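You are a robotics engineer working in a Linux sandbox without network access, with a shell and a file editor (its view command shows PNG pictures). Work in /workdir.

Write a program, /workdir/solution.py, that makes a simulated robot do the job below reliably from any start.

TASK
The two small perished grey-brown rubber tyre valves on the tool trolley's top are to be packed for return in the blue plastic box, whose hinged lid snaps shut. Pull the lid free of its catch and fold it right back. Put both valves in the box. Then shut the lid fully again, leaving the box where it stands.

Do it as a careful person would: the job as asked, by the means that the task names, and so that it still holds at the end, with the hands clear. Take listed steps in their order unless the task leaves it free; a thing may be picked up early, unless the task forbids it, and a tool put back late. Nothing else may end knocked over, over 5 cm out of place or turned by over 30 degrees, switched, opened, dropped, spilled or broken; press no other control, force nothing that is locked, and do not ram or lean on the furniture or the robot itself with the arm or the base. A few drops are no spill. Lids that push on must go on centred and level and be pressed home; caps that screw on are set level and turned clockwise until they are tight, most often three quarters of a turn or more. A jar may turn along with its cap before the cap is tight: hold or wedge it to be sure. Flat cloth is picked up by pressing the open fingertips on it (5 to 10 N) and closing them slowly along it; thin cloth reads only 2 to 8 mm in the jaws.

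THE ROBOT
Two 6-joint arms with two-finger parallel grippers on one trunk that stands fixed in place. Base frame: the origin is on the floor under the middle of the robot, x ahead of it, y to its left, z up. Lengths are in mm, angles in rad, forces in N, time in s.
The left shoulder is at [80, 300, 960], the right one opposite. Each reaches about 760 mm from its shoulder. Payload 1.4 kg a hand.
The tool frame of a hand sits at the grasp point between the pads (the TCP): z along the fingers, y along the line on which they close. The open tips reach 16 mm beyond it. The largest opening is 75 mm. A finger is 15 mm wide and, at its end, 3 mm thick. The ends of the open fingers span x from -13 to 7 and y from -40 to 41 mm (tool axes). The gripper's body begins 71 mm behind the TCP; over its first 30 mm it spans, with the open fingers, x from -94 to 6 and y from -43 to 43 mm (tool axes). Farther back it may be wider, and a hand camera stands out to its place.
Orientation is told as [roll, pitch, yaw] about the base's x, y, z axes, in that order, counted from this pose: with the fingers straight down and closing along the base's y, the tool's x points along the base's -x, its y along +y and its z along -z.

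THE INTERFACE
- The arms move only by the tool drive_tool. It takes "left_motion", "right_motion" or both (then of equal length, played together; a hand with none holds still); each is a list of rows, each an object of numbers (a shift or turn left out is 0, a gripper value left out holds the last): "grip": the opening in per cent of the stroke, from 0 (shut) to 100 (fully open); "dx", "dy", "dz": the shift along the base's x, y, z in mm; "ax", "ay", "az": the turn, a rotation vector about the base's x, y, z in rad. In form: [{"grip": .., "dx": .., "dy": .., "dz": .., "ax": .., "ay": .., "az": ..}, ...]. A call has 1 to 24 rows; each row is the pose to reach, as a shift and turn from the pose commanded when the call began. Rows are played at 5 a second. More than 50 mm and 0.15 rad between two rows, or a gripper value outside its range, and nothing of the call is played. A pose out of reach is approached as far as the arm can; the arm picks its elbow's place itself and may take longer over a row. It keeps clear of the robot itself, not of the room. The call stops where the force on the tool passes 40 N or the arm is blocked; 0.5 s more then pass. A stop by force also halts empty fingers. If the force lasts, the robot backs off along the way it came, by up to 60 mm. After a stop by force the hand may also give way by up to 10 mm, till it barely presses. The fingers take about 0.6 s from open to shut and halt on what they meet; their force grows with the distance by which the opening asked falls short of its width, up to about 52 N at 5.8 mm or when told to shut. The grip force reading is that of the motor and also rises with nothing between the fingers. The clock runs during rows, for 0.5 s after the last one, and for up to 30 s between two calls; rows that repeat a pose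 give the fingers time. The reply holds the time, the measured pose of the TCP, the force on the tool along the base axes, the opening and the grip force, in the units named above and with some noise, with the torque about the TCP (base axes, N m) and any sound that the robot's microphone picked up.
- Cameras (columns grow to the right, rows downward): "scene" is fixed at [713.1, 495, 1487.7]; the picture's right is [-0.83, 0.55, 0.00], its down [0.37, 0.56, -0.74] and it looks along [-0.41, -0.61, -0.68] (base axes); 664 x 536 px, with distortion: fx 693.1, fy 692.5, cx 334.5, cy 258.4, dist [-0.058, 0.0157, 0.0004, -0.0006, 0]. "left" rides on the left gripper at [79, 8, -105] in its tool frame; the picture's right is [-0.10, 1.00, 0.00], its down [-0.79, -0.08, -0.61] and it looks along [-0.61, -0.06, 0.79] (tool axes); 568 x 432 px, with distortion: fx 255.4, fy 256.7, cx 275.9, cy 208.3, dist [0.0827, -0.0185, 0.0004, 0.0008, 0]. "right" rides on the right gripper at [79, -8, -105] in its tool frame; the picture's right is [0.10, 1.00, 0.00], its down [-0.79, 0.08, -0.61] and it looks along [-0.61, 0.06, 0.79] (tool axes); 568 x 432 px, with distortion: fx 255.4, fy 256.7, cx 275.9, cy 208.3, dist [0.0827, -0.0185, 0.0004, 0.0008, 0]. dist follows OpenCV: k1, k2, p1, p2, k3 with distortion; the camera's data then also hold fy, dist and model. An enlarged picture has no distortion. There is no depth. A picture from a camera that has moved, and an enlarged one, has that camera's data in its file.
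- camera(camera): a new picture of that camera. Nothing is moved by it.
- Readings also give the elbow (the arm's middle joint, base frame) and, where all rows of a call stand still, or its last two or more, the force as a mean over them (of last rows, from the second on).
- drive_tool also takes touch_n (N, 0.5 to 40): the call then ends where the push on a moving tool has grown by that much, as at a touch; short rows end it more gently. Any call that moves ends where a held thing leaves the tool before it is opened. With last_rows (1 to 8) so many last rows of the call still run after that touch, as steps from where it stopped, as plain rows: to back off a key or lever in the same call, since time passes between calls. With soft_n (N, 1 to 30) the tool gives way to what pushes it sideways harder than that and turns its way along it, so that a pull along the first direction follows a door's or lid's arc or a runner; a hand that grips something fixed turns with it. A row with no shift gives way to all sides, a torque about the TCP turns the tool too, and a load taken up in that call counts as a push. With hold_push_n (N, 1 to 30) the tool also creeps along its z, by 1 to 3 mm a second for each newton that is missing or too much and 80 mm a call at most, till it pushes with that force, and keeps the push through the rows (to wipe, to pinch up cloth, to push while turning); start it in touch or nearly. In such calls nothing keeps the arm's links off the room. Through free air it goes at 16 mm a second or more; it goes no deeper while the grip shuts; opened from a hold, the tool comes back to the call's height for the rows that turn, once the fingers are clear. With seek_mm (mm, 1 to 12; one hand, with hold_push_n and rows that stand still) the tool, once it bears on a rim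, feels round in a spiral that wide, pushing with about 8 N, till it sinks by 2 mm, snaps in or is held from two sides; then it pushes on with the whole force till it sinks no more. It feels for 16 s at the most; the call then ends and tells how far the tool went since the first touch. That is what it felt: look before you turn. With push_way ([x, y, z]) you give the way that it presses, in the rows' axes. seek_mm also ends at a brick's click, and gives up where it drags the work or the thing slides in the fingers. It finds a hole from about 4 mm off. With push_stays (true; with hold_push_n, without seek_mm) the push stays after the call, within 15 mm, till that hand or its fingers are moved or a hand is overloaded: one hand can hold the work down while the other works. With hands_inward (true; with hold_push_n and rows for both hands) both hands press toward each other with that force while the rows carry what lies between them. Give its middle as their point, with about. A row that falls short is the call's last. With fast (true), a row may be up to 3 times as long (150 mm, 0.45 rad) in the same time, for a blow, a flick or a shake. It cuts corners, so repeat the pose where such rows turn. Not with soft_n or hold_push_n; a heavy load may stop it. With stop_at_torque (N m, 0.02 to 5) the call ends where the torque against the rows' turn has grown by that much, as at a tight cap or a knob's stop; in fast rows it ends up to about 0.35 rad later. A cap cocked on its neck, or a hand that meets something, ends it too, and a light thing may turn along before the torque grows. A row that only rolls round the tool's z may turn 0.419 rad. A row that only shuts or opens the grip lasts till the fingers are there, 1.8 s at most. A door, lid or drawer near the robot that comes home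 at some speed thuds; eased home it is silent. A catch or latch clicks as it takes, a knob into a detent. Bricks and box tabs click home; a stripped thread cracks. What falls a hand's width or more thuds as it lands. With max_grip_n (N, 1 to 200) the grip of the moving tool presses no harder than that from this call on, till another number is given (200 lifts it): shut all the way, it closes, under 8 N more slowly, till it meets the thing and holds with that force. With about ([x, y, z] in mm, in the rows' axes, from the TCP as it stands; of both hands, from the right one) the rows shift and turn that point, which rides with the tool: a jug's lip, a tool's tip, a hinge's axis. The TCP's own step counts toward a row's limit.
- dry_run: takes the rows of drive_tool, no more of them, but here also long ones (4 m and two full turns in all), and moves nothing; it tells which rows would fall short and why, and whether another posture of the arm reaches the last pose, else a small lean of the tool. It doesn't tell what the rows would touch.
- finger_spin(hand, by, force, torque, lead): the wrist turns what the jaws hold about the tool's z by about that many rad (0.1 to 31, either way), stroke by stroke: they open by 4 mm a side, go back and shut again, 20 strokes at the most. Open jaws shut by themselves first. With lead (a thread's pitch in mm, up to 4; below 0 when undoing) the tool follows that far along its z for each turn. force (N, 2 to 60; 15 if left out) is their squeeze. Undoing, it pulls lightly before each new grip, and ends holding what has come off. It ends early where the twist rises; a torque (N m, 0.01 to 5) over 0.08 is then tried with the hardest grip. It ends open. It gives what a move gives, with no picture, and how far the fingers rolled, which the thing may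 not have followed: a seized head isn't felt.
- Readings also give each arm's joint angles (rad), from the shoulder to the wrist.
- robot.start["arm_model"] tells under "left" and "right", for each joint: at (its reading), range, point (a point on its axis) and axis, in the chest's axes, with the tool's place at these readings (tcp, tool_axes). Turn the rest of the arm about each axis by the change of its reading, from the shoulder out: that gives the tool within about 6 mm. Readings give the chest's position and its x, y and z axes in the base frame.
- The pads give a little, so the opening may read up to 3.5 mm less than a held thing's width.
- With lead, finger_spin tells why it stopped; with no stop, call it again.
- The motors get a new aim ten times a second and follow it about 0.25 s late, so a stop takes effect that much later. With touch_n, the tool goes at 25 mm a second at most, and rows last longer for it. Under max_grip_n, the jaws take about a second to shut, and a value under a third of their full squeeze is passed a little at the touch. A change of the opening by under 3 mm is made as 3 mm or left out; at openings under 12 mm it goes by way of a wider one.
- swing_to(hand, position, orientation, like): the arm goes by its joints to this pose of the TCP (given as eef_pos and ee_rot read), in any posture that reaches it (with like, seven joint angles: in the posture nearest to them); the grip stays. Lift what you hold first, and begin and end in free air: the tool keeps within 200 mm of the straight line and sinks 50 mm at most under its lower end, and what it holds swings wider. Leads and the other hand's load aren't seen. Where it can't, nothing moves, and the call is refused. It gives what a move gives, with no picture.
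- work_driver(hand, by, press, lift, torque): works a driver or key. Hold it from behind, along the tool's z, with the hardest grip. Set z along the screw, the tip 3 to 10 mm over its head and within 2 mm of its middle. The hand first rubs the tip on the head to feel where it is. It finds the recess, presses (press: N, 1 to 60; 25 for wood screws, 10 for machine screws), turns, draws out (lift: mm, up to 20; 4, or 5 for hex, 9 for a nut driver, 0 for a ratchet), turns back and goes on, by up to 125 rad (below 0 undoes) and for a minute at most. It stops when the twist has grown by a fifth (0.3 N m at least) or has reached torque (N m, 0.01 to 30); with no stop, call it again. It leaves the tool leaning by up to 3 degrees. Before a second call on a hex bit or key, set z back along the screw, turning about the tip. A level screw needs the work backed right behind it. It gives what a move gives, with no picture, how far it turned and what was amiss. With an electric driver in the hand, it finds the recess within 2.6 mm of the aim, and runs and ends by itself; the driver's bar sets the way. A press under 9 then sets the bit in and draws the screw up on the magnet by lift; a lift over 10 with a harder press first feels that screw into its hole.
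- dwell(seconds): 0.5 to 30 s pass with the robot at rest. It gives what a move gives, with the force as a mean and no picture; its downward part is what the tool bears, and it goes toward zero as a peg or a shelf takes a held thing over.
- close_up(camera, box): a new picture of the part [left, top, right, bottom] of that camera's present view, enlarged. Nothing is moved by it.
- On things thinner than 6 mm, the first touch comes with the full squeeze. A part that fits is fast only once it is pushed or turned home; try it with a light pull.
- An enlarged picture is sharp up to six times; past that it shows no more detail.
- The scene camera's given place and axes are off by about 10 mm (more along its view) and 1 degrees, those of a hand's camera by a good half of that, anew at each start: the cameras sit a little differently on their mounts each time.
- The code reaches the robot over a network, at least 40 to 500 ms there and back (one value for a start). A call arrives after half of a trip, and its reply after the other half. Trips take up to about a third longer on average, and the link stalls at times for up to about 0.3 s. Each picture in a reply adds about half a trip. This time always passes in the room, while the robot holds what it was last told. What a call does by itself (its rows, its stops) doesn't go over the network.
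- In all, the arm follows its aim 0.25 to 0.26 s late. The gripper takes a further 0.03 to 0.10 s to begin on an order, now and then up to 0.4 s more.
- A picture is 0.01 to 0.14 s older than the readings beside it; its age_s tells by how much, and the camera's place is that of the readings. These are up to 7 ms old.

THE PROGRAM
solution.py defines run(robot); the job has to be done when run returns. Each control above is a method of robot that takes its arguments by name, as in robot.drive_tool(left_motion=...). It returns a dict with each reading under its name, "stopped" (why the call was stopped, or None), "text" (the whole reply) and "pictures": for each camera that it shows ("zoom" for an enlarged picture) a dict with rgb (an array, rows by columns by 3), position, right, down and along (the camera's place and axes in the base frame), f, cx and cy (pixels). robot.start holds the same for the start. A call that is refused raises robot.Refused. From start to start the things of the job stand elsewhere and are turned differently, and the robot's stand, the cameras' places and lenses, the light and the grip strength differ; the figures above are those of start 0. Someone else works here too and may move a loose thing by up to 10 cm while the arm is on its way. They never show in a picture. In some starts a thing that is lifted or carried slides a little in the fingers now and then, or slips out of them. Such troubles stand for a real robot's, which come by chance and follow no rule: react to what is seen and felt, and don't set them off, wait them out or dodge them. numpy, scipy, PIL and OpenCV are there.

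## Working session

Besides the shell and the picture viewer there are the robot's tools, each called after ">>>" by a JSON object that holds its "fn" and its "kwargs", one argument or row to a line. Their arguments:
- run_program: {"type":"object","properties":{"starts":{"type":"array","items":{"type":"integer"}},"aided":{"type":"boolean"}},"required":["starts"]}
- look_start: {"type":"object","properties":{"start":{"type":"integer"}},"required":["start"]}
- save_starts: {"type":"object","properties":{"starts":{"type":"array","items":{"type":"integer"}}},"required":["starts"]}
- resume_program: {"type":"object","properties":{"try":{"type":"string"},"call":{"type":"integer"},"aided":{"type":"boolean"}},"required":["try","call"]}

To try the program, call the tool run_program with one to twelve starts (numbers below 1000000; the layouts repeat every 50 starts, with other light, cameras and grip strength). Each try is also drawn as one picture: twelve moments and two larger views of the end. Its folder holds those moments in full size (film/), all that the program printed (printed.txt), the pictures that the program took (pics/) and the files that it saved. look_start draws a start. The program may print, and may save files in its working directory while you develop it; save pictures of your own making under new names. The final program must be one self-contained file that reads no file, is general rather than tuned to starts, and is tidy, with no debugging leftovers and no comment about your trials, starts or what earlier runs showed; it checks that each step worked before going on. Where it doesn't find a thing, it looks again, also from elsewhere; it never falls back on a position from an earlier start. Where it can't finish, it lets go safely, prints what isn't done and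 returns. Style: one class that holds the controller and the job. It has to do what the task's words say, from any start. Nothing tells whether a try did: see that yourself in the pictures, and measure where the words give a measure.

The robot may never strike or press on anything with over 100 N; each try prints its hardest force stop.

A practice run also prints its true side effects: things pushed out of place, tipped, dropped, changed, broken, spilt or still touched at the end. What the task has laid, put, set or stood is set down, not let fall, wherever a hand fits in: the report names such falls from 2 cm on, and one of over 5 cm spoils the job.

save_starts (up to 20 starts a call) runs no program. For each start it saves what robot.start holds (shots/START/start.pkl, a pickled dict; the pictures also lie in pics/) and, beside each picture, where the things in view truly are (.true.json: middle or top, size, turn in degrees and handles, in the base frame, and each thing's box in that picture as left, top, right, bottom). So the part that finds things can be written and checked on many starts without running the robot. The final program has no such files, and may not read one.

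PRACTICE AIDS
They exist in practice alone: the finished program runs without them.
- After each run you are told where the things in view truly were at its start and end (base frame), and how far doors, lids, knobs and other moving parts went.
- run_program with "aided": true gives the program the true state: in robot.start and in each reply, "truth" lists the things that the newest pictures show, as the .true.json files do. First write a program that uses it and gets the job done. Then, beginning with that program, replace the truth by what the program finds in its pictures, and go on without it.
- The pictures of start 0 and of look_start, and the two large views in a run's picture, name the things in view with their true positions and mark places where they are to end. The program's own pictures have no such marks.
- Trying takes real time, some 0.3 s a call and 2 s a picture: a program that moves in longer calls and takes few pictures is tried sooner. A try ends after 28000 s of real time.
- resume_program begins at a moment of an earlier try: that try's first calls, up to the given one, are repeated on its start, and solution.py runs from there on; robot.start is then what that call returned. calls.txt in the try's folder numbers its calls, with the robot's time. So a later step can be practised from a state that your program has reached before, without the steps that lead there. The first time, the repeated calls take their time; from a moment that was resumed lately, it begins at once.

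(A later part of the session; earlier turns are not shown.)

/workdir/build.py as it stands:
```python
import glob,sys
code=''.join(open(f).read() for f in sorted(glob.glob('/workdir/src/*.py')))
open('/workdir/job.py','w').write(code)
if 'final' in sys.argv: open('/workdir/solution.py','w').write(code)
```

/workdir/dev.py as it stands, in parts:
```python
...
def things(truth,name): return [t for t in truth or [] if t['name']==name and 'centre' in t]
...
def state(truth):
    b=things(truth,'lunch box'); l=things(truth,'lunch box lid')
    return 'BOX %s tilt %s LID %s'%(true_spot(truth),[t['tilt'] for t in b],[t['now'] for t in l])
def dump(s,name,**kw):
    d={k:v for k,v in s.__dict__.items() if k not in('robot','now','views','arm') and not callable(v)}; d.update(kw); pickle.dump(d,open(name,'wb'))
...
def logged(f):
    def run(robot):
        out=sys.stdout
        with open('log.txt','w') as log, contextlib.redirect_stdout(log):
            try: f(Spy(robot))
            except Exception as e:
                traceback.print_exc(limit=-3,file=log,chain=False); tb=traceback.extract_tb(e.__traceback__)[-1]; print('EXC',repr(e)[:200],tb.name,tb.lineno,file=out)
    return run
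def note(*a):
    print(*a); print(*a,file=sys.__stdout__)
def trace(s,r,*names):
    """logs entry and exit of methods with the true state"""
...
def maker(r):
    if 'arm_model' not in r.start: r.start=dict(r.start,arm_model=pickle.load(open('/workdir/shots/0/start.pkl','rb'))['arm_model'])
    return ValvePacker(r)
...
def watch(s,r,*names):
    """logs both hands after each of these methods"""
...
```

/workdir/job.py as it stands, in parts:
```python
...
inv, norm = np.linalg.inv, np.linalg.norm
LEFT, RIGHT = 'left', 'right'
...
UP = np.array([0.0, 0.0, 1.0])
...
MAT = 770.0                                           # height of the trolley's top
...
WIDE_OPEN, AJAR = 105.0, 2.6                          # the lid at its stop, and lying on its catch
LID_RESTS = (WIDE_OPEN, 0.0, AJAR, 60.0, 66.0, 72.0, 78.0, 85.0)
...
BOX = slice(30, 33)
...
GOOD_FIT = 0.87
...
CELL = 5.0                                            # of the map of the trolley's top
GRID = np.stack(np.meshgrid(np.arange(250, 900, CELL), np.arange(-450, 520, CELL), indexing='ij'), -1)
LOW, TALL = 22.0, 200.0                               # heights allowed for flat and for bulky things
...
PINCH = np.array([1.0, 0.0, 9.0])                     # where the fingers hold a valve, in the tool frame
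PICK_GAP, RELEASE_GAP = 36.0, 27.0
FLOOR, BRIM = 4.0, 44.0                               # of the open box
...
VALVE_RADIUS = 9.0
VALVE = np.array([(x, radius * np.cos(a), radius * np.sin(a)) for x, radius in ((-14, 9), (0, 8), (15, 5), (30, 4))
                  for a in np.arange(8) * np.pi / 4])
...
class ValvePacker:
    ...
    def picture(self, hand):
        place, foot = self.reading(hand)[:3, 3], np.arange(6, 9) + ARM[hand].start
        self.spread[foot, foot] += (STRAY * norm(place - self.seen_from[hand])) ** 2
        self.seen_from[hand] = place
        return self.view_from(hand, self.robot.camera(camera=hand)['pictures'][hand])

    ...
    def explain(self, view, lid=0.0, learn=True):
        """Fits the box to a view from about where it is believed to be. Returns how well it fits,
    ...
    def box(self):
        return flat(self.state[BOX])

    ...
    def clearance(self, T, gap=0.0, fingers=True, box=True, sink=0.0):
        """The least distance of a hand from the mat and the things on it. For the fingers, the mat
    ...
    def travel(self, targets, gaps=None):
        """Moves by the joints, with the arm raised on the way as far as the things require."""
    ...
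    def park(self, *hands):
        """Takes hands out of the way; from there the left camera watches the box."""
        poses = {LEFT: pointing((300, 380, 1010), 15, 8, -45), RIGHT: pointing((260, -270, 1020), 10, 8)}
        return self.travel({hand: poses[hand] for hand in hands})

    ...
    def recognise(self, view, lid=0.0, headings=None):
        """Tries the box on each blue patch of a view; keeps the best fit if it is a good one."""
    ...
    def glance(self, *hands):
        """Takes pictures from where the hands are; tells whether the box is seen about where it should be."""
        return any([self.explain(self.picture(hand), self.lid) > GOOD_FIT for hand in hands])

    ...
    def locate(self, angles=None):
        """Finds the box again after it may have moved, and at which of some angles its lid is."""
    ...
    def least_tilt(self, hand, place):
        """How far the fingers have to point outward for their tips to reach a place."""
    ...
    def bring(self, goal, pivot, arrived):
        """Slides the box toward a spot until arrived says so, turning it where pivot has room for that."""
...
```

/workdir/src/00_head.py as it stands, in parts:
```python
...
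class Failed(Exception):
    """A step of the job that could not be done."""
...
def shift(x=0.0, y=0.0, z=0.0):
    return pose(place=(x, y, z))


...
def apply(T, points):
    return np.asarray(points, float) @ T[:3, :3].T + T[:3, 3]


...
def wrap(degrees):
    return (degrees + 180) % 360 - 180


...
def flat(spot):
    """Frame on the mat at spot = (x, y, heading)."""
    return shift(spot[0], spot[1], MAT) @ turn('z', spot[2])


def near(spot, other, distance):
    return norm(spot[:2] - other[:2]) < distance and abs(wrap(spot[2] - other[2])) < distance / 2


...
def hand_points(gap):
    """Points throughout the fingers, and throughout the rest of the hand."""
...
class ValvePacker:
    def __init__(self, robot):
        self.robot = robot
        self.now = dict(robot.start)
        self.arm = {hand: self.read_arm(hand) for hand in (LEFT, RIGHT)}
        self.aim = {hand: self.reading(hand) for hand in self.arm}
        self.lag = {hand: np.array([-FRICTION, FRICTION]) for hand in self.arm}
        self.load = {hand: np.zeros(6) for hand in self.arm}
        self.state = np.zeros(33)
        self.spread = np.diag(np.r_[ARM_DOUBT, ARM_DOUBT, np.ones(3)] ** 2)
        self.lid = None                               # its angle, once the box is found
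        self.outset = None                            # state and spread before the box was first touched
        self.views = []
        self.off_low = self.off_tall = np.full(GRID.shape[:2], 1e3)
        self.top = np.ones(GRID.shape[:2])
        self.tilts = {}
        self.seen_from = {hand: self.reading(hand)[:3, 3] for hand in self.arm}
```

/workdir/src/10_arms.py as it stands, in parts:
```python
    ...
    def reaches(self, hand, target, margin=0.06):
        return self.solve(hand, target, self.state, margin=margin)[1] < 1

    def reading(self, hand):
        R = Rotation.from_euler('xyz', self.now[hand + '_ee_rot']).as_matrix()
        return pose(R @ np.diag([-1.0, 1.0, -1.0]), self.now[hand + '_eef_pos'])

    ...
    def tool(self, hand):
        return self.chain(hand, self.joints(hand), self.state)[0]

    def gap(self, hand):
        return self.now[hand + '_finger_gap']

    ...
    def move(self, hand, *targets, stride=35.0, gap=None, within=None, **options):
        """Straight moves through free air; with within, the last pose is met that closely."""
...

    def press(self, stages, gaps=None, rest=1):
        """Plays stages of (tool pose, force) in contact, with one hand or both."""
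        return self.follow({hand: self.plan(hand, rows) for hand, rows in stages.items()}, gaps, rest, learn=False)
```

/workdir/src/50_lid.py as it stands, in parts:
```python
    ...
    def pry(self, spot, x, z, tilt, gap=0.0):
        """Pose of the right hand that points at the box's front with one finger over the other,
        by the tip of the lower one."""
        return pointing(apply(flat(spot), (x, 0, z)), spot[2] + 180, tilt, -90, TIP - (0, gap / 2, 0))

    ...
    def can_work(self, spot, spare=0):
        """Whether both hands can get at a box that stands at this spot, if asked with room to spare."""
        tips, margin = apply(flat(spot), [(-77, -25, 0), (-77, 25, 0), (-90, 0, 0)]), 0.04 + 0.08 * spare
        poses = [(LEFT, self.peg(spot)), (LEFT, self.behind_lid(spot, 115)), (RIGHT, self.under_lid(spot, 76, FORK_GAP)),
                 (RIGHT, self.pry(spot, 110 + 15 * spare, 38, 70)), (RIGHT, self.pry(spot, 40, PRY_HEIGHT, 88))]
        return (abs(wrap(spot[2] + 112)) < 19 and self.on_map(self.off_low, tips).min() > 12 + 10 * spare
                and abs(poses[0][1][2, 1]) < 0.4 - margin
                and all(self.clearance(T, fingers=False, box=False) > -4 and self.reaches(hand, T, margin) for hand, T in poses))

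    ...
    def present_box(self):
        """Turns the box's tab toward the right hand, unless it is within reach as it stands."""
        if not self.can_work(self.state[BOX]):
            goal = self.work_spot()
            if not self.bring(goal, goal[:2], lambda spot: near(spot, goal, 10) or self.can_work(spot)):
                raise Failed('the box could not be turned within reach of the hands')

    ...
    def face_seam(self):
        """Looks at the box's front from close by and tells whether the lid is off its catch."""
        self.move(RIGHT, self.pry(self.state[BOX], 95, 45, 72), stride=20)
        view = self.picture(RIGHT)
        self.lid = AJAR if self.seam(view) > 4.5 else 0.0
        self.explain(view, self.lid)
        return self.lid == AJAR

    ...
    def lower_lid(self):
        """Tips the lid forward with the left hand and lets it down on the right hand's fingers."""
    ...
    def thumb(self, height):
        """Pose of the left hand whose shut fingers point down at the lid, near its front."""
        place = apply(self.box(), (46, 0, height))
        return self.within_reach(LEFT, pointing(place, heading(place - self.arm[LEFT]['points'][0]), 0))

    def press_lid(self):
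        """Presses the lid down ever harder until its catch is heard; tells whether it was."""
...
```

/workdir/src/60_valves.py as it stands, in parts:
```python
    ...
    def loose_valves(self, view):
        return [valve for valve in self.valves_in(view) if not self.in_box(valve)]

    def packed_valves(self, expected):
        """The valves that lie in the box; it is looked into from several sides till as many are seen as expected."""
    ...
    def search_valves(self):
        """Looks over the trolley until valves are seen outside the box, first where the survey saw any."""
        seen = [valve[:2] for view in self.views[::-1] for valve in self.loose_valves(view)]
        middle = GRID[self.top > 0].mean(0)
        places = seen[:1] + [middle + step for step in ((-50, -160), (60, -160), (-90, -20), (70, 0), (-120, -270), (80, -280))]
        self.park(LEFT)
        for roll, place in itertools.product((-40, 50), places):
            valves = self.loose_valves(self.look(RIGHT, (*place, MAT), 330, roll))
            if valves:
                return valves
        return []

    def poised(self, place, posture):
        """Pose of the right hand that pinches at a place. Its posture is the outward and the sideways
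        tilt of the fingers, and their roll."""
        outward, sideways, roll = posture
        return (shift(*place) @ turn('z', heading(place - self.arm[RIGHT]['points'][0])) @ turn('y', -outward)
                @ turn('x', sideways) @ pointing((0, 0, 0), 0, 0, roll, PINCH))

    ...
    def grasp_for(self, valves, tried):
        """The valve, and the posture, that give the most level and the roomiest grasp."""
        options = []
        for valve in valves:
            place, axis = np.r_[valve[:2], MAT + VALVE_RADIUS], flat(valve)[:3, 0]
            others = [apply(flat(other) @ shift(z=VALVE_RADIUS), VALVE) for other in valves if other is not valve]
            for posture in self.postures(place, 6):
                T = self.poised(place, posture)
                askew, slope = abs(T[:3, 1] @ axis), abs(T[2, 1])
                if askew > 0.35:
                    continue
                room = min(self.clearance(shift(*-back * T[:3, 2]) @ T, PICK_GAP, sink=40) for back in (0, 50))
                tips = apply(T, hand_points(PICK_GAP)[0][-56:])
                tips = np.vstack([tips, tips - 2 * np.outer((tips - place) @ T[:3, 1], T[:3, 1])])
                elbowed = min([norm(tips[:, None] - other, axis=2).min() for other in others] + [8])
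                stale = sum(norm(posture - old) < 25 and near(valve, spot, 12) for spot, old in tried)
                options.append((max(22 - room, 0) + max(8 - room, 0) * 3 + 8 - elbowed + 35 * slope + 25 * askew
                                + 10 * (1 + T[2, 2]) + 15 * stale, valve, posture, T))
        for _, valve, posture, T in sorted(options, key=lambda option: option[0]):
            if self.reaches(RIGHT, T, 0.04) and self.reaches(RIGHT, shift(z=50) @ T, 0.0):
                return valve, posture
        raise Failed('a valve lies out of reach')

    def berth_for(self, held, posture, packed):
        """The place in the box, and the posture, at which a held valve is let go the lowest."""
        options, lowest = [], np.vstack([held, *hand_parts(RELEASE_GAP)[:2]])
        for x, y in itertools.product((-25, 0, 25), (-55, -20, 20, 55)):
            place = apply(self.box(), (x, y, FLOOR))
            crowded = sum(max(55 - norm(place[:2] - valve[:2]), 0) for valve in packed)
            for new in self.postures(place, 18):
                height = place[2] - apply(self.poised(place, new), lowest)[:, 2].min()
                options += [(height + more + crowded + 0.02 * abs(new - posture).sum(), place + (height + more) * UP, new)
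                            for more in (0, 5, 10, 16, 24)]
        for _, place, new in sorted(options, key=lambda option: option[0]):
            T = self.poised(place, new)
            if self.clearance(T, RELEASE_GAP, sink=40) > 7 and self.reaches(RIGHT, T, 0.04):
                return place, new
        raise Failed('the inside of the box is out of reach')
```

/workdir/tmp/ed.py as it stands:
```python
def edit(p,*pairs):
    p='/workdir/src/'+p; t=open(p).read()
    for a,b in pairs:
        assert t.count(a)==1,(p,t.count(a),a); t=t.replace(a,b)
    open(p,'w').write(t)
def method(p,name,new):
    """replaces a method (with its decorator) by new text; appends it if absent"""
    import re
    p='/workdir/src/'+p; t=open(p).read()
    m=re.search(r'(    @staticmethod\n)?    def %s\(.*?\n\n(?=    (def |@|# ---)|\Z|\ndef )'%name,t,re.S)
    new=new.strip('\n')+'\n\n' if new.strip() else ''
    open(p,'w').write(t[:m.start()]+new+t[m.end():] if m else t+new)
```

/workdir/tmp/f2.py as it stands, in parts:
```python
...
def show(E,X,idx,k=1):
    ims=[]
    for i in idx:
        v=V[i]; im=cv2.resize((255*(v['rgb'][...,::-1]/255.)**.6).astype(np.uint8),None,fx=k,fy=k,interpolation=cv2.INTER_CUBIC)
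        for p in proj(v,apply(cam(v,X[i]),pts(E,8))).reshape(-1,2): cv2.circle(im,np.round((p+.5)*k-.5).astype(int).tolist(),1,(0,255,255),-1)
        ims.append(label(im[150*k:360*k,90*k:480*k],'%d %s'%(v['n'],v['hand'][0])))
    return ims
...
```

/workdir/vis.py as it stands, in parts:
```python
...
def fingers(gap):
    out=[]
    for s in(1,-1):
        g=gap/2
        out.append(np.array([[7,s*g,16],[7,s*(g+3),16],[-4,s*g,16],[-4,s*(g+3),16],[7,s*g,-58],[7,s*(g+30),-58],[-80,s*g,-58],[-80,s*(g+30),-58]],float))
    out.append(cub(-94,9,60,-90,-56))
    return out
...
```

```bash
cd /workdir/tmp; python - <<'E'
from ed import *
edit('10_arms.py',('''    def press(self, stages, gaps=None, rest=1):''','''    def press(self, stages, gaps=None, rest=1, **options):'''),
 ("gaps, rest, learn=False)\n","gaps, rest, learn=False, **options)\n"),
 ("""        self.views = []
""","""        self.pivot = None                             # the place where it was turned
        self.held = None                              # hull of the valve in the right hand, in the tool frame
        self.views = []
"""))
edit('60_valves.py',("max(22 - room, 0) + max(8 - room, 0) * 3","max(28 - room, 0) + max(12 - room, 0) * 3"),
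("""                options += [(height + more + crowded + 0.02 * abs(new - posture).sum(), place + (height + more) * UP, new)
                            for more in (0, 5, 10, 16, 24)]
        for _, place, new in sorted(options, key=lambda option: option[0]):
            T = self.poised(place, new)
            if self.clearance(T, RELEASE_GAP, sink=40) > 7 and self.reaches(RIGHT, T, 0.04):
""","""                cost = height + crowded + 0.02 * abs(new - posture).sum()
                options += [(cost + more - 0.6 * room, room, place + (height + more) * UP, new)
                            for more in (0, 5, 10, 16, 24) for room in (7, 15)]
        for _, room, place, new in sorted(options, key=lambda option: option[0]):
            T = self.poised(place, new)
            if self.clearance(T, RELEASE_GAP, sink=40) > room and self.reaches(RIGHT, T, 0.04):
"""),
("""                tips = apply(T, hand_points(PICK_GAP)[0][-56:])
                tips = np.vstack([tips, tips - 2 * np.outer((tips - place) @ T[:3, 1], T[:3, 1])])
                elbowed = min([norm(tips[:, None] - other, axis=2).min() for other in others] + [8])
""","""                elbowed = min([norm(apply(T, tips)[:, None] - other, axis=2).min() for other in others] + [8])
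"""),
("""        options = []
        for valve in valves:
""","""        options, fingers = [], hand_points(PICK_GAP)[0]
        tips = fingers[fingers[:, 2] > -5]
        for valve in valves:
"""),
("""            if valves:
                return valves
""","""            if valves:
                own = np.min([norm(GRID - valve[:2], axis=2) for valve in valves], axis=0) < 38
                self.off_low = ndimage.distance_transform_edt((self.off_low > 0) | own) * CELL
                return valves
"""),
("def berth_for(self, held, posture, packed):","def berth_for(self, posture, packed):"),("np.vstack([held, ","np.vstack([self.held, "),
("at which a held valve","at which the held valve"))
open('/workdir/src/60_valves.py','a').write('''    def holding(self):
        if self.gap(RIGHT) < 3:
            self.held = None
        return self.held is not None

    def pick_valve(self, valves, tried):
        """Takes one of the valves between the right fingers; returns the place and posture of the grasp."""
        for _ in range(3):
            planned, posture = self.grasp_for(valves, tried)
            T = self.poised(np.r_[planned[:2], MAT + VALVE_RADIUS], posture)
            self.travel({RIGHT: T @ shift(z=-65)}, {RIGHT: PICK_GAP})
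            valves = self.loose_valves(self.picture(RIGHT))
            valve = next((valve for valve in valves if near(valve, planned, 26)), None)
            if valve is not None or not valves:
                break
        tried.append((planned, posture))
        if valve is None:
            return None
        place = np.r_[valve[:2], MAT + VALVE_RADIUS]
        T = self.poised(place, posture)
        if self.move(RIGHT, T @ shift(z=-40), T @ shift(z=-20), stride=12, within=1.5) and self.press(
                {RIGHT: [(T @ shift(z=-back), -force * UP) for back, force in ((13, 0), (6, 0), (0, 0), (0, 2.5))]}):
            self.press({RIGHT: [(T, -4 * UP)]}, {RIGHT: 0}, rest=6, max_grip_n=25)
            self.held = apply(inv(T) @ flat(valve) @ shift(z=VALVE_RADIUS), VALVE)
        self.press({RIGHT: [(shift(z=up) @ T @ shift(z=-up), np.zeros(3)) for up in (0, 5, 10, 15)]})
        if self.holding():
            return place, posture
        self.move(RIGHT, shift(z=30) @ T @ shift(z=-60))
        return None

    def carry(self, start, end):
        """Carries the valve from over one place and posture to over another, as low as the things allow."""
        steps = int(max(norm(end[0] - start[0]) / 22, abs(end[1] - start[1]).max() / 4)) + 2
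        routes = []
        for height in (BRIM + 9, 110, TALL + 30):
            route = []
            for share in np.linspace(0, 1, steps):
                place = start[0] + share * (end[0] - start[0])
                posture = start[1] + np.clip(1.4 * share - 0.3, 0, 1) * (end[1] - start[1])
                posture[0] = max(posture[0], self.least_tilt(RIGHT, np.r_[place[:2], MAT + height + 10]) - 3)
                T = self.poised(place, posture)
                route.append(shift(z=MAT + height - apply(T, self.held)[:, 2].min()) @ T)
            routes.append((min(*[self.clearance(T, 16) for T in route], 5), -height, route))
        return self.move(RIGHT, *max(routes, key=lambda option: option[:2])[2], stride=24)

    def release(self, T):
        """Lowers the held valve to a pose, lets go of it and draws the fingers back."""
        self.move(RIGHT, shift(z=12) @ T, stride=14)
        if self.holding():
            self.move(RIGHT, T, stride=5, rest=1)
        self.held = None
        self.press({RIGHT: [(T, np.zeros(3))]}, {RIGHT: RELEASE_GAP}, rest=2, max_grip_n=200)
        self.move(RIGHT, T @ shift(z=-25), shift(z=85) @ T @ shift(z=-40), stride=14)

    def lay_valve(self, grasp, packed):
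        """Sets the held valve down in the box, which the left camera watches meanwhile."""
        for _ in range(3):
            spot, berth = self.state[BOX].copy(), self.berth_for(grasp[1], packed)
            arrived = self.carry(grasp, berth)
            if not self.holding():
                self.move(RIGHT, shift(z=70) @ self.tool(RIGHT))
                return
            view = self.picture(LEFT)
            if self.explain(view, self.lid) < GOOD_FIT:
                self.recognise(view, self.lid, [spot[2]])
            if arrived and near(self.state[BOX], spot, 16):
                self.release(self.poised(*berth))
                return
            grasp = apply(self.tool(RIGHT), PINCH), berth[1]
        raise Failed('a valve could not be brought over the box')

    def pack_valves(self):
        packed, tried = [], []
        for _ in range(9):
            valves = self.search_valves()
            grasp = self.pick_valve(valves, tried) if valves else None
            if grasp:
                self.lay_valve(grasp, packed)
            if grasp or not valves:
                packed = self.packed_valves(len(packed) + 1)
            if len(packed) >= 2:
                return
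            if not valves:
                break
        raise Failed(f'{len(packed)} of 2 are seen in the box')

''')
edit('50_lid.py',("""        return (abs(wrap(spot[2] + 112)) < 19 and self.on_map""","""        return (abs(wrap(spot[2] + 112)) < 19 and norm(spot[:2] - self.arm[RIGHT]['points'][0][:2]) < 668 - 20 * spare
                and self.on_map"""),
(""" > 12 + 10 * spare
                and abs(poses""",""" > 12 + 10 * spare and abs(poses"""),
("""            if not self.bring(goal, goal[:2],""","""            self.pivot = goal[:2]
            if not self.bring(goal, self.pivot,"""))
open('/workdir/src/50_lid.py','a').write('''    def close_lid(self):
        """Lowers the lid and presses it home, until its seam is seen to be tight."""
        for _ in range(5):
            if self.lid > 50:
                self.lower_lid()
            elif self.lid:
                self.press_lid()
                self.travel({LEFT: self.thumb(220), RIGHT: self.pry(self.state[BOX], 125, 70, 60)}, {RIGHT: 0})
                if self.glance(LEFT, RIGHT) and not self.face_seam():
                    return
            else:
                return
            self.locate(LID_RESTS)
            self.lid = self.lid or AJAR
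        raise Failed('its catch did not take')

''')
open('/workdir/src/70_job.py','w').write('''    # ------------------------------------------------------------------ the job

    def put_back(self):
        """Slides the box back to where it stood, if the work has moved it."""
        if self.outset is None:
            return
        home = self.home()
        self.bring(home, self.state[BOX][:2].copy() if self.pivot is None else self.pivot, lambda spot: near(spot, home, 12))
        if not near(self.state[BOX], home, 30):
            raise Failed(f'it is {norm(self.state[BOX][:2] - home[:2]):.0f} mm and '
                         f'{abs(wrap(self.state[BOX][2] - home[2])):.0f} degrees off')

    def let_go(self):
        """Sets down what is held and takes the hands off the things."""
        if self.holding():
            T = self.tool(RIGHT)
            self.release(shift(z=MAT + FLOOR - apply(T, self.held)[:, 2].min()) @ T)
        for hand in (RIGHT, LEFT):
            T = self.tool(hand)
            if T[2, 3] < MAT + TALL:
                self.move(hand, T @ shift(z=-30), shift(z=100) @ T @ shift(z=-30))

    def attempt(self, what, *steps):
        try:
            for step in steps:
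                step()
            return True
        except (Failed, self.robot.Refused) as reason:
            print(f'Not done: {what} ({reason}).')
            self.aim = {hand: self.reading(hand) for hand in self.arm}
            self.let_go()
            return False

    def work(self):
        if self.attempt('the whole job', self.wake, self.survey):
            if self.attempt('opening the lid and packing the valves', self.open_lid):
                self.attempt('packing both valves', self.pack_valves)
            self.attempt('shutting the lid', self.close_lid)
            self.attempt('leaving the box where it stood', self.put_back)
        self.park(LEFT, RIGHT)


def run(robot):
    ValvePacker(robot).work()
''')
E
cd ..; python build.py; cat > solution.py <<'E'
import sys; sys.path.insert(0,'/workdir')
from dev import *
run=logged(full)
E
cat >> dev.py <<'E'
def valves(truth): return [np.round([*t['centre'],t['yaw'],t['tilt']]).astype(int).tolist() for t in things(truth,'perished snap-in valve')]
def instrument(s,r):
    trace(s,r,'survey','slide','locate','work_spot','stand_peg','face_seam','spring_catch','slip_under','raise_lid','tip_lid_back','lower_lid','press_lid','home')
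    watch(s,r,'lean')
    def wrapf(nm,show):
        f=getattr(s,nm)
        def g(*a,**k):
            out=f(*a,**k); print('[%d] %s'%(r.n,nm),show(a,out),'gap %.1f'%s.gap(RIGHT),'V',valves(r.truth)); return out
        setattr(s,nm,g)
    rd=lambda x:np.round(x).astype(int).tolist()
    wrapf('search_valves',lambda a,o:[rd(v) for v in o]); wrapf('packed_valves',lambda a,o:[rd(v) for v in o])
    wrapf('pick_valve',lambda a,o:o and [rd(v) for v in o]); wrapf('berth_for',lambda a,o:[rd(apply(inv(s.box()),o[0])),rd(o[1])])
    wrapf('carry',lambda a,o:o); wrapf('release',lambda a,o:'')
    f=s.attempt
    def attempt(what,*steps):
        ok=f(what,*steps); dump(s,'s_%s.pkl'%what.split()[0],call=r.n)
        print('==',what,ok,r.n)
        if not ok: print('FAILED',what,r.n,file=sys.__stdout__)
        return ok
    s.attempt=attempt
def full(r):
    s=maker(r); instrument(s,r); s.work(); note('end',r.n,state(r.truth))
E
cd tmp; timeout 550 python smoke.py 25 | tail; cat smoke/log.txt | cut -c1-170 | sed -n '/== opening/,$p'
```

```text
EXC AttributeError("'ValvePacker' object has no attribute 'pick_valve'") wrapf 85Traceback (most recent call last):
  File "<stdin>", line 2, in <module>
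  File "/workdir/tmp/ed.py", line 4, in edit
    assert t.count(a)==1,(p,t.count(a),a); t=t.replace(a,b)
           ^^^^^^^^^^^^^
AssertionError: ('/workdir/src/10_arms.py', 0, '        self.views = []\n')
```

```bash
ls -t /tmp/bash_jobs.*/ | head -3; d=$(ls -td /tmp/bash_jobs.*/* | sed -n 2p); ls $d; grep -ln "def berth_for" -r /tmp/bash_jobs.* 2>/dev/null | head
```

```text
1d56bf5118e1
__pycache__
build.py
dev.py
job.py
kit.py
lib.py
pics
plan_test.py
runs
shots
solution.py
src
start0
tmp
vis.py
```

```bash
cd /workdir; ls src; grep -n "self.views = \[\]" src/*; grep -n "    def " src/60_valves.py; grep -c "def instrument" dev.py; cat solution.py; grep -n "def press" src/10_arms.py
```

```text
00_head.py
10_arms.py
20_sight.py
30_survey.py
40_carry.py
50_lid.py
60_valves.py
src/00_head.py:203:        self.views = []
3:    def valves_in(self, view):
33:    def in_box(self, valve):
36:    def loose_valves(self, view):
39:    def packed_valves(self, expected):
51:    def search_valves(self):
63:    def poised(self, place, posture):
70:    def postures(self, place, step):
74:    def grasp_for(self, valves, tried):
97:    def berth_for(self, held, posture, packed):
1
import sys; sys.path.insert(0,'/workdir')
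from dev import *
run=logged(full)
143:    def press(self, stages, gaps=None, rest=1):
```

```bash
cd /workdir/tmp; cat > e1.py <<'E'
from ed import *
edit('10_arms.py',('''    def press(self, stages, gaps=None, rest=1):''','''    def press(self, stages, gaps=None, rest=1, **options):'''),
 ("gaps, rest, learn=False)\n","gaps, rest, learn=False, **options)\n"))
edit('00_head.py',("""        self.views = []
""","""        self.pivot = None                             # the place where it was turned
        self.held = None                              # hull of the valve in the right hand, in the tool frame
        self.views = []
"""))
edit('60_valves.py',("max(22 - room, 0) + max(8 - room, 0) * 3","max(28 - room, 0) + max(12 - room, 0) * 3"),
("""                options += [(height + more + crowded + 0.02 * abs(new - posture).sum(), place + (height + more) * UP, new)
                            for more in (0, 5, 10, 16, 24)]
        for _, place, new in sorted(options, key=lambda option: option[0]):
            T = self.poised(place, new)
            if self.clearance(T, RELEASE_GAP, sink=40) > 7 and self.reaches(RIGHT, T, 0.04):
""","""                cost = height + crowded + 0.02 * abs(new - posture).sum()
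                options += [(cost + more - 0.6 * room, room, place + (height + more) * UP, new)
                            for more in (0, 5, 10, 16, 24) for room in (7, 15)]
        for _, room, place, new in sorted(options, key=lambda option: option[0]):
            T = self.poised(place, new)
            if self.clearance(T, RELEASE_GAP, sink=40) > room and self.reaches(RIGHT, T, 0.04):
"""),
("""                tips = apply(T, hand_points(PICK_GAP)[0][-56:])
                tips = np.vstack([tips, tips - 2 * np.outer((tips - place) @ T[:3, 1], T[:3, 1])])
                elbowed = min([norm(tips[:, None] - other, axis=2).min() for other in others] + [8])
""","""                elbowed = min([norm(apply(T, tips)[:, None] - other, axis=2).min() for other in others] + [8])
"""),
("""        options = []
        for valve in valves:
""","""        options, fingers = [], hand_points(PICK_GAP)[0]
        tips = fingers[fingers[:, 2] > -5]
        for valve in valves:
"""),
("""            if valves:
                return valves
""","""            if valves:
                own = np.min([norm(GRID - valve[:2], axis=2) for valve in valves], axis=0) < 38
                self.off_low = ndimage.distance_transform_edt((self.off_low > 0) | own) * CELL
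                return valves
"""),
("def berth_for(self, held, posture, packed):","def berth_for(self, posture, packed):"),("np.vstack([held, ","np.vstack([self.held, "),
("at which a held valve","at which the held valve"))
edit('50_lid.py',("""        return (abs(wrap(spot[2] + 112)) < 19 and self.on_map""","""        return (abs(wrap(spot[2] + 112)) < 19 and norm(spot[:2] - self.arm[RIGHT]['points'][0][:2]) < 668 - 20 * spare
                and self.on_map"""),
(""" > 12 + 10 * spare
                and abs(poses""",""" > 12 + 10 * spare and abs(poses"""),
("""            if not self.bring(goal, goal[:2],""","""            self.pivot = goal[:2]
            if not self.bring(goal, self.pivot,"""))
E
python e1.py && echo edited
```

```text
edited
```

```bash
cd /workdir; cat >> src/60_valves.py <<'E'
    def holding(self):
        if self.gap(RIGHT) < 3:
            self.held = None
        return self.held is not None

    def pick_valve(self, valves, tried):
        """Takes one of the valves between the right fingers; returns the place and posture of the grasp."""
        for _ in range(3):
            planned, posture = self.grasp_for(valves, tried)
            T = self.poised(np.r_[planned[:2], MAT + VALVE_RADIUS], posture)
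            self.travel({RIGHT: T @ shift(z=-65)}, {RIGHT: PICK_GAP})
            valves = self.loose_valves(self.picture(RIGHT))
            valve = next((valve for valve in valves if near(valve, planned, 26)), None)
            if valve is not None or not valves:
                break
        tried.append((planned, posture))
        if valve is None:
            return None
        place = np.r_[valve[:2], MAT + VALVE_RADIUS]
        T = self.poised(place, posture)
        if self.move(RIGHT, T @ shift(z=-40), T @ shift(z=-20), stride=12, within=1.5) and self.press(
                {RIGHT: [(T @ shift(z=-back), -force * UP) for back, force in ((13, 0), (6, 0), (0, 0), (0, 2.5))]}):
            self.press({RIGHT: [(T, -4 * UP)]}, {RIGHT: 0}, rest=6, max_grip_n=25)
            self.held = apply(inv(T) @ flat(valve) @ shift(z=VALVE_RADIUS), VALVE)
        self.press({RIGHT: [(shift(z=up) @ T @ shift(z=-up), np.zeros(3)) for up in (0, 5, 10, 15)]})
        if self.holding():
            return place, posture
        self.move(RIGHT, shift(z=30) @ T @ shift(z=-60))
        return None

    def carry(self, start, end):
        """Carries the valve from over one place and posture to over another, as low as the things allow."""
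        steps = int(max(norm(end[0] - start[0]) / 22, abs(end[1] - start[1]).max() / 4)) + 2
        routes = []
        for height in (BRIM + 9, 110, TALL + 30):
            route = []
            for share in np.linspace(0, 1, steps):
                place = start[0] + share * (end[0] - start[0])
                posture = start[1] + np.clip(1.4 * share - 0.3, 0, 1) * (end[1] - start[1])
                posture[0] = max(posture[0], self.least_tilt(RIGHT, np.r_[place[:2], MAT + height + 10]) - 3)
                T = self.poised(place, posture)
                route.append(shift(z=MAT + height - apply(T, self.held)[:, 2].min()) @ T)
            routes.append((min(*[self.clearance(T, 16) for T in route], 5), -height, route))
        return self.move(RIGHT, *max(routes, key=lambda option: option[:2])[2], stride=24)

    def release(self, T):
        """Lowers the held valve to a pose, lets go of it and draws the fingers back."""
        self.move(RIGHT, shift(z=12) @ T, stride=14)
        if self.holding():
            self.move(RIGHT, T, stride=5, rest=1)
        self.held = None
        self.press({RIGHT: [(T, np.zeros(3))]}, {RIGHT: RELEASE_GAP}, rest=2, max_grip_n=200)
        self.move(RIGHT, T @ shift(z=-25), shift(z=85) @ T @ shift(z=-40), stride=14)

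    def lay_valve(self, grasp, packed):
        """Sets the held valve down in the box, which the left camera watches meanwhile."""
        for _ in range(3):
            spot, berth = self.state[BOX].copy(), self.berth_for(grasp[1], packed)
            arrived = self.carry(grasp, berth)
            if not self.holding():
                self.move(RIGHT, shift(z=70) @ self.tool(RIGHT))
                return
            view = self.picture(LEFT)
            if self.explain(view, self.lid) < GOOD_FIT:
                self.recognise(view, self.lid, [spot[2]])
            if arrived and near(self.state[BOX], spot, 16):
                self.release(self.poised(*berth))
                return
            grasp = apply(self.tool(RIGHT), PINCH), berth[1]
        raise Failed('a valve could not be brought over the box')

    def pack_valves(self):
        packed, tried = [], []
        for _ in range(9):
            valves = self.search_valves()
            grasp = self.pick_valve(valves, tried) if valves else None
            if grasp:
                self.lay_valve(grasp, packed)
            if grasp or not valves:
                packed = self.packed_valves(len(packed) + 1)
            if len(packed) >= 2:
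                return
            if not valves:
                break
        raise Failed(f'{len(packed)} of 2 are seen in the box')

E
cat >> src/50_lid.py <<'E'
    def close_lid(self):
        """Lowers the lid and presses it home, until its seam is seen to be tight."""
        for _ in range(5):
            if self.lid > 50:
                self.lower_lid()
            elif self.lid:
                self.press_lid()
                self.travel({LEFT: self.thumb(220), RIGHT: self.pry(self.state[BOX], 125, 70, 60)}, {RIGHT: 0})
                if self.glance(LEFT, RIGHT) and not self.face_seam():
                    return
            else:
                return
            self.locate(LID_RESTS)
            self.lid = self.lid or AJAR
        raise Failed('its catch did not take')

E
cat > src/70_job.py <<'E'
    # ------------------------------------------------------------------ the job

    def put_back(self):
        """Slides the box back to where it stood, if the work has moved it."""
        if self.outset is None:
            return
        home = self.home()
        self.bring(home, self.state[BOX][:2].copy() if self.pivot is None else self.pivot, lambda spot: near(spot, home, 12))
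        if not near(self.state[BOX], home, 30):
            raise Failed(f'it is {norm(self.state[BOX][:2] - home[:2]):.0f} mm and '
                         f'{abs(wrap(self.state[BOX][2] - home[2])):.0f} degrees off')

    def let_go(self):
        """Sets down what is held and takes the hands off the things."""
        if self.holding():
            T = self.tool(RIGHT)
            self.release(shift(z=MAT + FLOOR - apply(T, self.held)[:, 2].min()) @ T)
        for hand in (RIGHT, LEFT):
            T = self.tool(hand)
            if T[2, 3] < MAT + TALL:
                self.move(hand, T @ shift(z=-30), shift(z=100) @ T @ shift(z=-30))

    def attempt(self, what, *steps):
        try:
            for step in steps:
                step()
            return True
        except (Failed, self.robot.Refused) as reason:
            print(f'Not done: {what} ({reason}).')
            self.aim = {hand: self.reading(hand) for hand in self.arm}
            self.let_go()
            return False

    def work(self):
        if self.attempt('the whole job', self.wake, self.survey):
            if self.attempt('opening the lid and packing the valves', self.open_lid):
                self.attempt('packing both valves', self.pack_valves)
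            self.attempt('shutting the lid', self.close_lid)
            self.attempt('leaving the box where it stood', self.put_back)
        self.park(LEFT, RIGHT)


def run(robot):
    ValvePacker(robot).work()
E
python build.py; grep -c "def holding" job.py; cd tmp; timeout 550 python smoke.py 25 | tail; cat smoke/log.txt | cut -c1-170 | sed -n '/== opening/,$p'
```

```text
1
FAILED shutting the lid 136
end 147 BOX [ 461.  170. -110.] tilt [0, 0, 0] LID [-0.0, -0.0, -0.0]
== opening the lid and packing the valves True 65
[68] search_valves [[466, -95, 40], [465, -144, 40]] gap 0.0 V [[473, -100, 779, -133, 0], [473, -149, 779, -172, 0], [473, -100, 779, -133, 0], [473, -149, 779, -172, 0]
[74] pick_valve [[467, -95, 779], [0, 0, 12]] gap 13.0 V [[473, -100, 779, -133, 0], [473, -149, 779, -172, 0], [473, -100, 779, -133, 0], [473, -149, 779, -172, 0], [473
[74] berth_for [[0, -20, 19], [39, -9, 18]] gap 13.0 V [[473, -100, 779, -133, 0], [473, -149, 779, -172, 0], [473, -100, 779, -133, 0], [473, -149, 779, -172, 0], [473, 
[75] carry True gap 13.0 V [[473, -100, 779, -133, 0], [473, -149, 779, -172, 0], [473, -100, 779, -133, 0], [473, -149, 779, -172, 0], [473, -100, 779, -133, 0], [473, -
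[80] release  gap 27.0 V [[473, -100, 779, -133, 0], [473, -149, 779, -172, 0], [473, -100, 779, -133, 0], [473, -149, 779, -172, 0], [473, -100, 779, -133, 0], [473, -14
[83 t95] locate[] ->  | est err [ 3.9 42.2  0.3] sd [9.8 9.5 0.5] | BOX [ 461.  170. -110.] tilt [0, 0, 0] LID [-0.0, -0.0, -0.0]
[83] packed_valves [[440, 216, 40]] gap 27.0 V [[473, -100, 779, -133, 0], [473, -149, 779, -172, 0], [473, -100, 779, -133, 0], [473, -149, 779, -172, 0], [473, -100, 77
[86] search_valves [[466, -144, 40]] gap 0.0 V [[473, -100, 779, -133, 0], [473, -149, 779, -172, 0], [473, -100, 779, -133, 0], [473, -149, 779, -172, 0], [473, -100, 77
[92] pick_valve [[467, -144, 779], [6, 0, 6]] gap 13.0 V [[473, -100, 779, -133, 0], [473, -149, 779, -172, 0], [473, -100, 779, -133, 0], [473, -149, 779, -172, 0], [473
[92] berth_for [[0, 55, 18], [45, -9, 18]] gap 13.0 V [[473, -100, 779, -133, 0], [473, -149, 779, -172, 0], [473, -100, 779, -133, 0], [473, -149, 779, -172, 0], [473, -
[93] carry True gap 13.0 V [[473, -100, 779, -133, 0], [473, -149, 779, -172, 0], [473, -100, 779, -133, 0], [473, -149, 779, -172, 0], [473, -100, 779, -133, 0], [473, -
[98] release  gap 27.0 V [[473, -100, 779, -133, 0], [473, -149, 779, -172, 0], [473, -100, 779, -133, 0], [473, -149, 779, -172, 0], [473, -100, 779, -133, 0], [473, -14
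[101 t114] locate[] ->  | est err [ 4.  42.2  0.3] sd [9.8 9.5 0.5] | BOX [ 461.  170. -110.] tilt [0, 0, 0] LID [-0.0, -0.0, -0.0]
[101] packed_valves [[440, 216, 40], [510, 191, 36]] gap 27.0 V [[473, -100, 779, -133, 0], [473, -149, 779, -172, 0], [473, -100, 779, -133, 0], [473, -149, 779, -172, 0
== packing both valves True 101
[105 t130] lower_lid[] ->  | est err [ 4.  42.2  0.3] sd [12.6 12.4  2.7] | BOX [ 461.  170. -110.] tilt [0, 0, 0] LID [-0.0, -0.0, -0.0]
[108 t134] locate[(105.0, 0.0, 2.6, 60.0, 66.0, 72.0, 78.0, 85.0)] ->  | est err [ 1.8 50.   0.2] sd [9.9 9.7 0.5] | BOX [ 461.  170. -110.] tilt [0, 0, 0] LID [-0.0, -0.
[112 t150] lower_lid[] ->  | est err [ 1.8 50.   0.2] sd [12.7 12.5  2.7] | BOX [ 461.  170. -110.] tilt [0, 0, 0] LID [-0.0, -0.0, -0.0]
[115 t155] locate[(105.0, 0.0, 2.6, 60.0, 66.0, 72.0, 78.0, 85.0)] ->  | est err [-0.8 57.9  0.2] sd [9.9 9.7 0.5] | BOX [ 461.  170. -110.] tilt [0, 0, 0] LID [-0.0, -0.
[119 t170] lower_lid[] ->  | est err [-0.8 57.9  0.2] sd [12.7 12.5  2.7] | BOX [ 461.  170. -110.] tilt [0, 0, 0] LID [-0.0, -0.0, -0.0]
[122 t175] locate[(105.0, 0.0, 2.6, 60.0, 66.0, 72.0, 78.0, 85.0)] ->  | est err [-3.7 65.2  0.1] sd [9.9 9.7 0.5] | BOX [ 461.  170. -110.] tilt [0, 0, 0] LID [-0.0, -0.
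[126 t191] lower_lid[] ->  | est err [-3.7 65.2  0.1] sd [12.7 12.5  2.7] | BOX [ 461.  170. -110.] tilt [0, 0, 0] LID [-0.0, -0.0, -0.0]
[129 t196] locate[(105.0, 0.0, 2.6, 60.0, 66.0, 72.0, 78.0, 85.0)] ->  | est err [-6.5 72.5  0. ] sd [9.9 9.7 0.5] | BOX [ 461.  170. -110.] tilt [0, 0, 0] LID [-0.0, -0.
[133 t211] lower_lid[] ->  | est err [-6.5 72.5  0. ] sd [12.7 12.5  2.7] | BOX [ 461.  170. -110.] tilt [0, 0, 0] LID [-0.0, -0.0, -0.0]
[136 t216] locate[(105.0, 0.0, 2.6, 60.0, 66.0, 72.0, 78.0, 85.0)] ->  | est err [-9.9 79.4  0.1] sd [9.9 9.7 0.5] | BOX [ 461.  170. -110.] tilt [0, 0, 0] LID [-0.0, -0.
Not done: shutting the lid (its catch did not take).
== shutting the lid False 136
[139 t217] locate[] ->  | est err [-9.8 79.5  0.1] sd [9.9 9.6 0.5] | BOX [ 461.  170. -110.] tilt [0, 0, 0] LID [-0.0, -0.0, -0.0]
[139 t217] home[] -> [462.7 173.  250.3] | est err [-9.8 79.5  0.1] sd [9.9 9.6 0.5] | BOX [ 461.  170. -110.] tilt [0, 0, 0] LID [-0.0, -0.0, -0.0]
[146 t232] slide[(180, 0), '.'] ->  | est err [0.8 7.3 0.4] sd [7.5 7.4 0.5] | BOX [ 461.  170. -110.] tilt [0, 0, 0] LID [-0.0, -0.0, -0.0]
== leaving the box where it stood True 146
end 147 BOX [ 461.  170. -110.] tilt [0, 0, 0] LID [-0.0, -0.0, -0.0]
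```

>>> {"fn": "run_program", "kwargs": {
  "starts": [125,57],
  "aided": true
}}

```text
start 125: the program ran to its end; ended at 241 s after 141 calls; force stops 0; side effects: none; picture: runs/053_start125/film.png
truly, at the start (base frame, mm): lunch box lid middle [460.0, 167.0, 837.0], turned to -0.0 degrees (shut 0.0, open 105.0); perished snap-in valve middle [473.0, -100.0, 779.0], turned -133.0 degrees; perished snap-in valve middle [473.0, -149.0, 779.0], turned -172.0 degrees; lunch box middle [461.0, 170.0, 791.0], turned -20.0 degrees; leak finder bottle middle [470.0, -245.0, 865.0], turned -110.0 degrees; sockets drawer middle [438.0, 45.0, 676.0], slid to 0.0 (shut 0.0, open 349.0); paste brush middle [593.0, -73.0, 778.0], turned -98.0 degrees; spanners drawer middle [438.0, 45.0, 601.0], slid to 0.0 (shut 0.0, open 349.0); long tyre lever middle [690.0, 45.0, 777.0], turned -88.0 degrees
truly, at the end (base frame, mm): lunch box lid middle [460.0, 163.0, 837.0], turned to -0.0 degrees (shut 0.0, open 105.0); leak finder bottle middle [470.0, -245.0, 865.0], turned -110.0 degrees; lunch box middle [461.0, 166.0, 791.0], turned -21.0 degrees
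truly, parts that move: lunch box lid turns from 0 (shut) to 105 (open) degrees: -0 at the start, -0 to 105 on the way, -0 at the end; sockets drawer slides from 0 (shut) to 349 (open) mm: 0 at the start, 0 to 0 on the way, 0 at the end; spanners drawer slides from 0 (shut) to 349 (open) mm: 0 at the start, 0 to 0 on the way, 0 at the end; fire hose door turns from 0 (shut) to 70 (open) degrees: 0 at the start, 0 to 0 on the way, 0 at the end; found parts drawer slides from 0 (shut) to 120 (open) mm: 0 at the start, 0 to 0 on the way, 0 at the end; green air seal drawer slides from 0 (shut) to 120 (open) mm: -0 at the start, -0 to -0 on the way, -0 at the end; purple hub ring drawer slides from 0 (shut) to 120 (open) mm: 0 at the start, 0 to 0 on the way, 0 at the end; valves drawer slides from 0 (shut) to 349 (open) mm: 0 at the start, 0 to 0 on the way, 0 at the end
end 141 BOX [ 461.  166. -111.] tilt [0] LID [-0.0]

start 57: the program ran to its end; ended at 368 s after 166 calls; force stops 0; side effects: none; picture: runs/053_start57/film.png
truly, at the start (base frame, mm): lunch box lid middle [478.0, 205.0, 837.0], turned to -0.0 degrees (shut 0.0, open 105.0); perished snap-in valve middle [523.0, -100.0, 779.0], turned -133.0 degrees; perished snap-in valve middle [523.0, -149.0, 779.0], turned -172.0 degrees; leak finder bottle middle [520.0, -245.0, 865.0], turned -110.0 degrees; lunch box middle [475.0, 206.0, 791.0], turned 78.0 degrees; fire hose nozzle middle [670.0, -465.0, 975.0], turned -90.0 degrees; paste brush middle [643.0, -73.0, 778.0], turned -98.0 degrees; sockets drawer middle [488.0, 45.0, 676.0], slid to 0.0 (shut 0.0, open 349.0); spanners drawer middle [488.0, 45.0, 601.0], slid to 0.0 (shut 0.0, open 349.0); long tyre lever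 middle [740.0, 45.0, 777.0], turned -88.0 degrees
truly, at the end (base frame, mm): lunch box lid middle [508.0, 195.0, 837.0], turned to -0.0 degrees (shut 0.0, open 105.0); leak finder bottle middle [524.0, -250.0, 865.0], turned -113.0 degrees; lunch box middle [505.0, 196.0, 791.0], turned 80.0 degrees
truly, parts that move: lunch box lid turns from 0 (shut) to 105 (open) degrees: -0 at the start, -0 to 105 on the way, -0 at the end; sockets drawer slides from 0 (shut) to 349 (open) mm: 0 at the start, 0 to 0 on the way, 0 at the end; spanners drawer slides from 0 (shut) to 349 (open) mm: 0 at the start, 0 to 0 on the way, 0 at the end; valves drawer slides from 0 (shut) to 349 (open) mm: 0 at the start, 0 to 0 on the way, 0 at the end; found parts drawer slides from 0 (shut) to 120 (open) mm: 0 at the start, 0 to 0 on the way, 0 at the end; air tools drawer slides from 0 (shut) to 349 (open) mm: 0 at the start, 0 to 0 on the way, 0 at the end; green air seal drawer slides from 0 (shut) to 120 (open) mm: -0 at the start, -0 to -0 on the way, -0 at the end; purple hub ring drawer slides from 0 (shut) to 120 (open) mm: 0 at the start, 0 to 0 on the way, 0 at the end
end 166 BOX [505. 196. -10.] tilt [0] LID [-0.0]
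```

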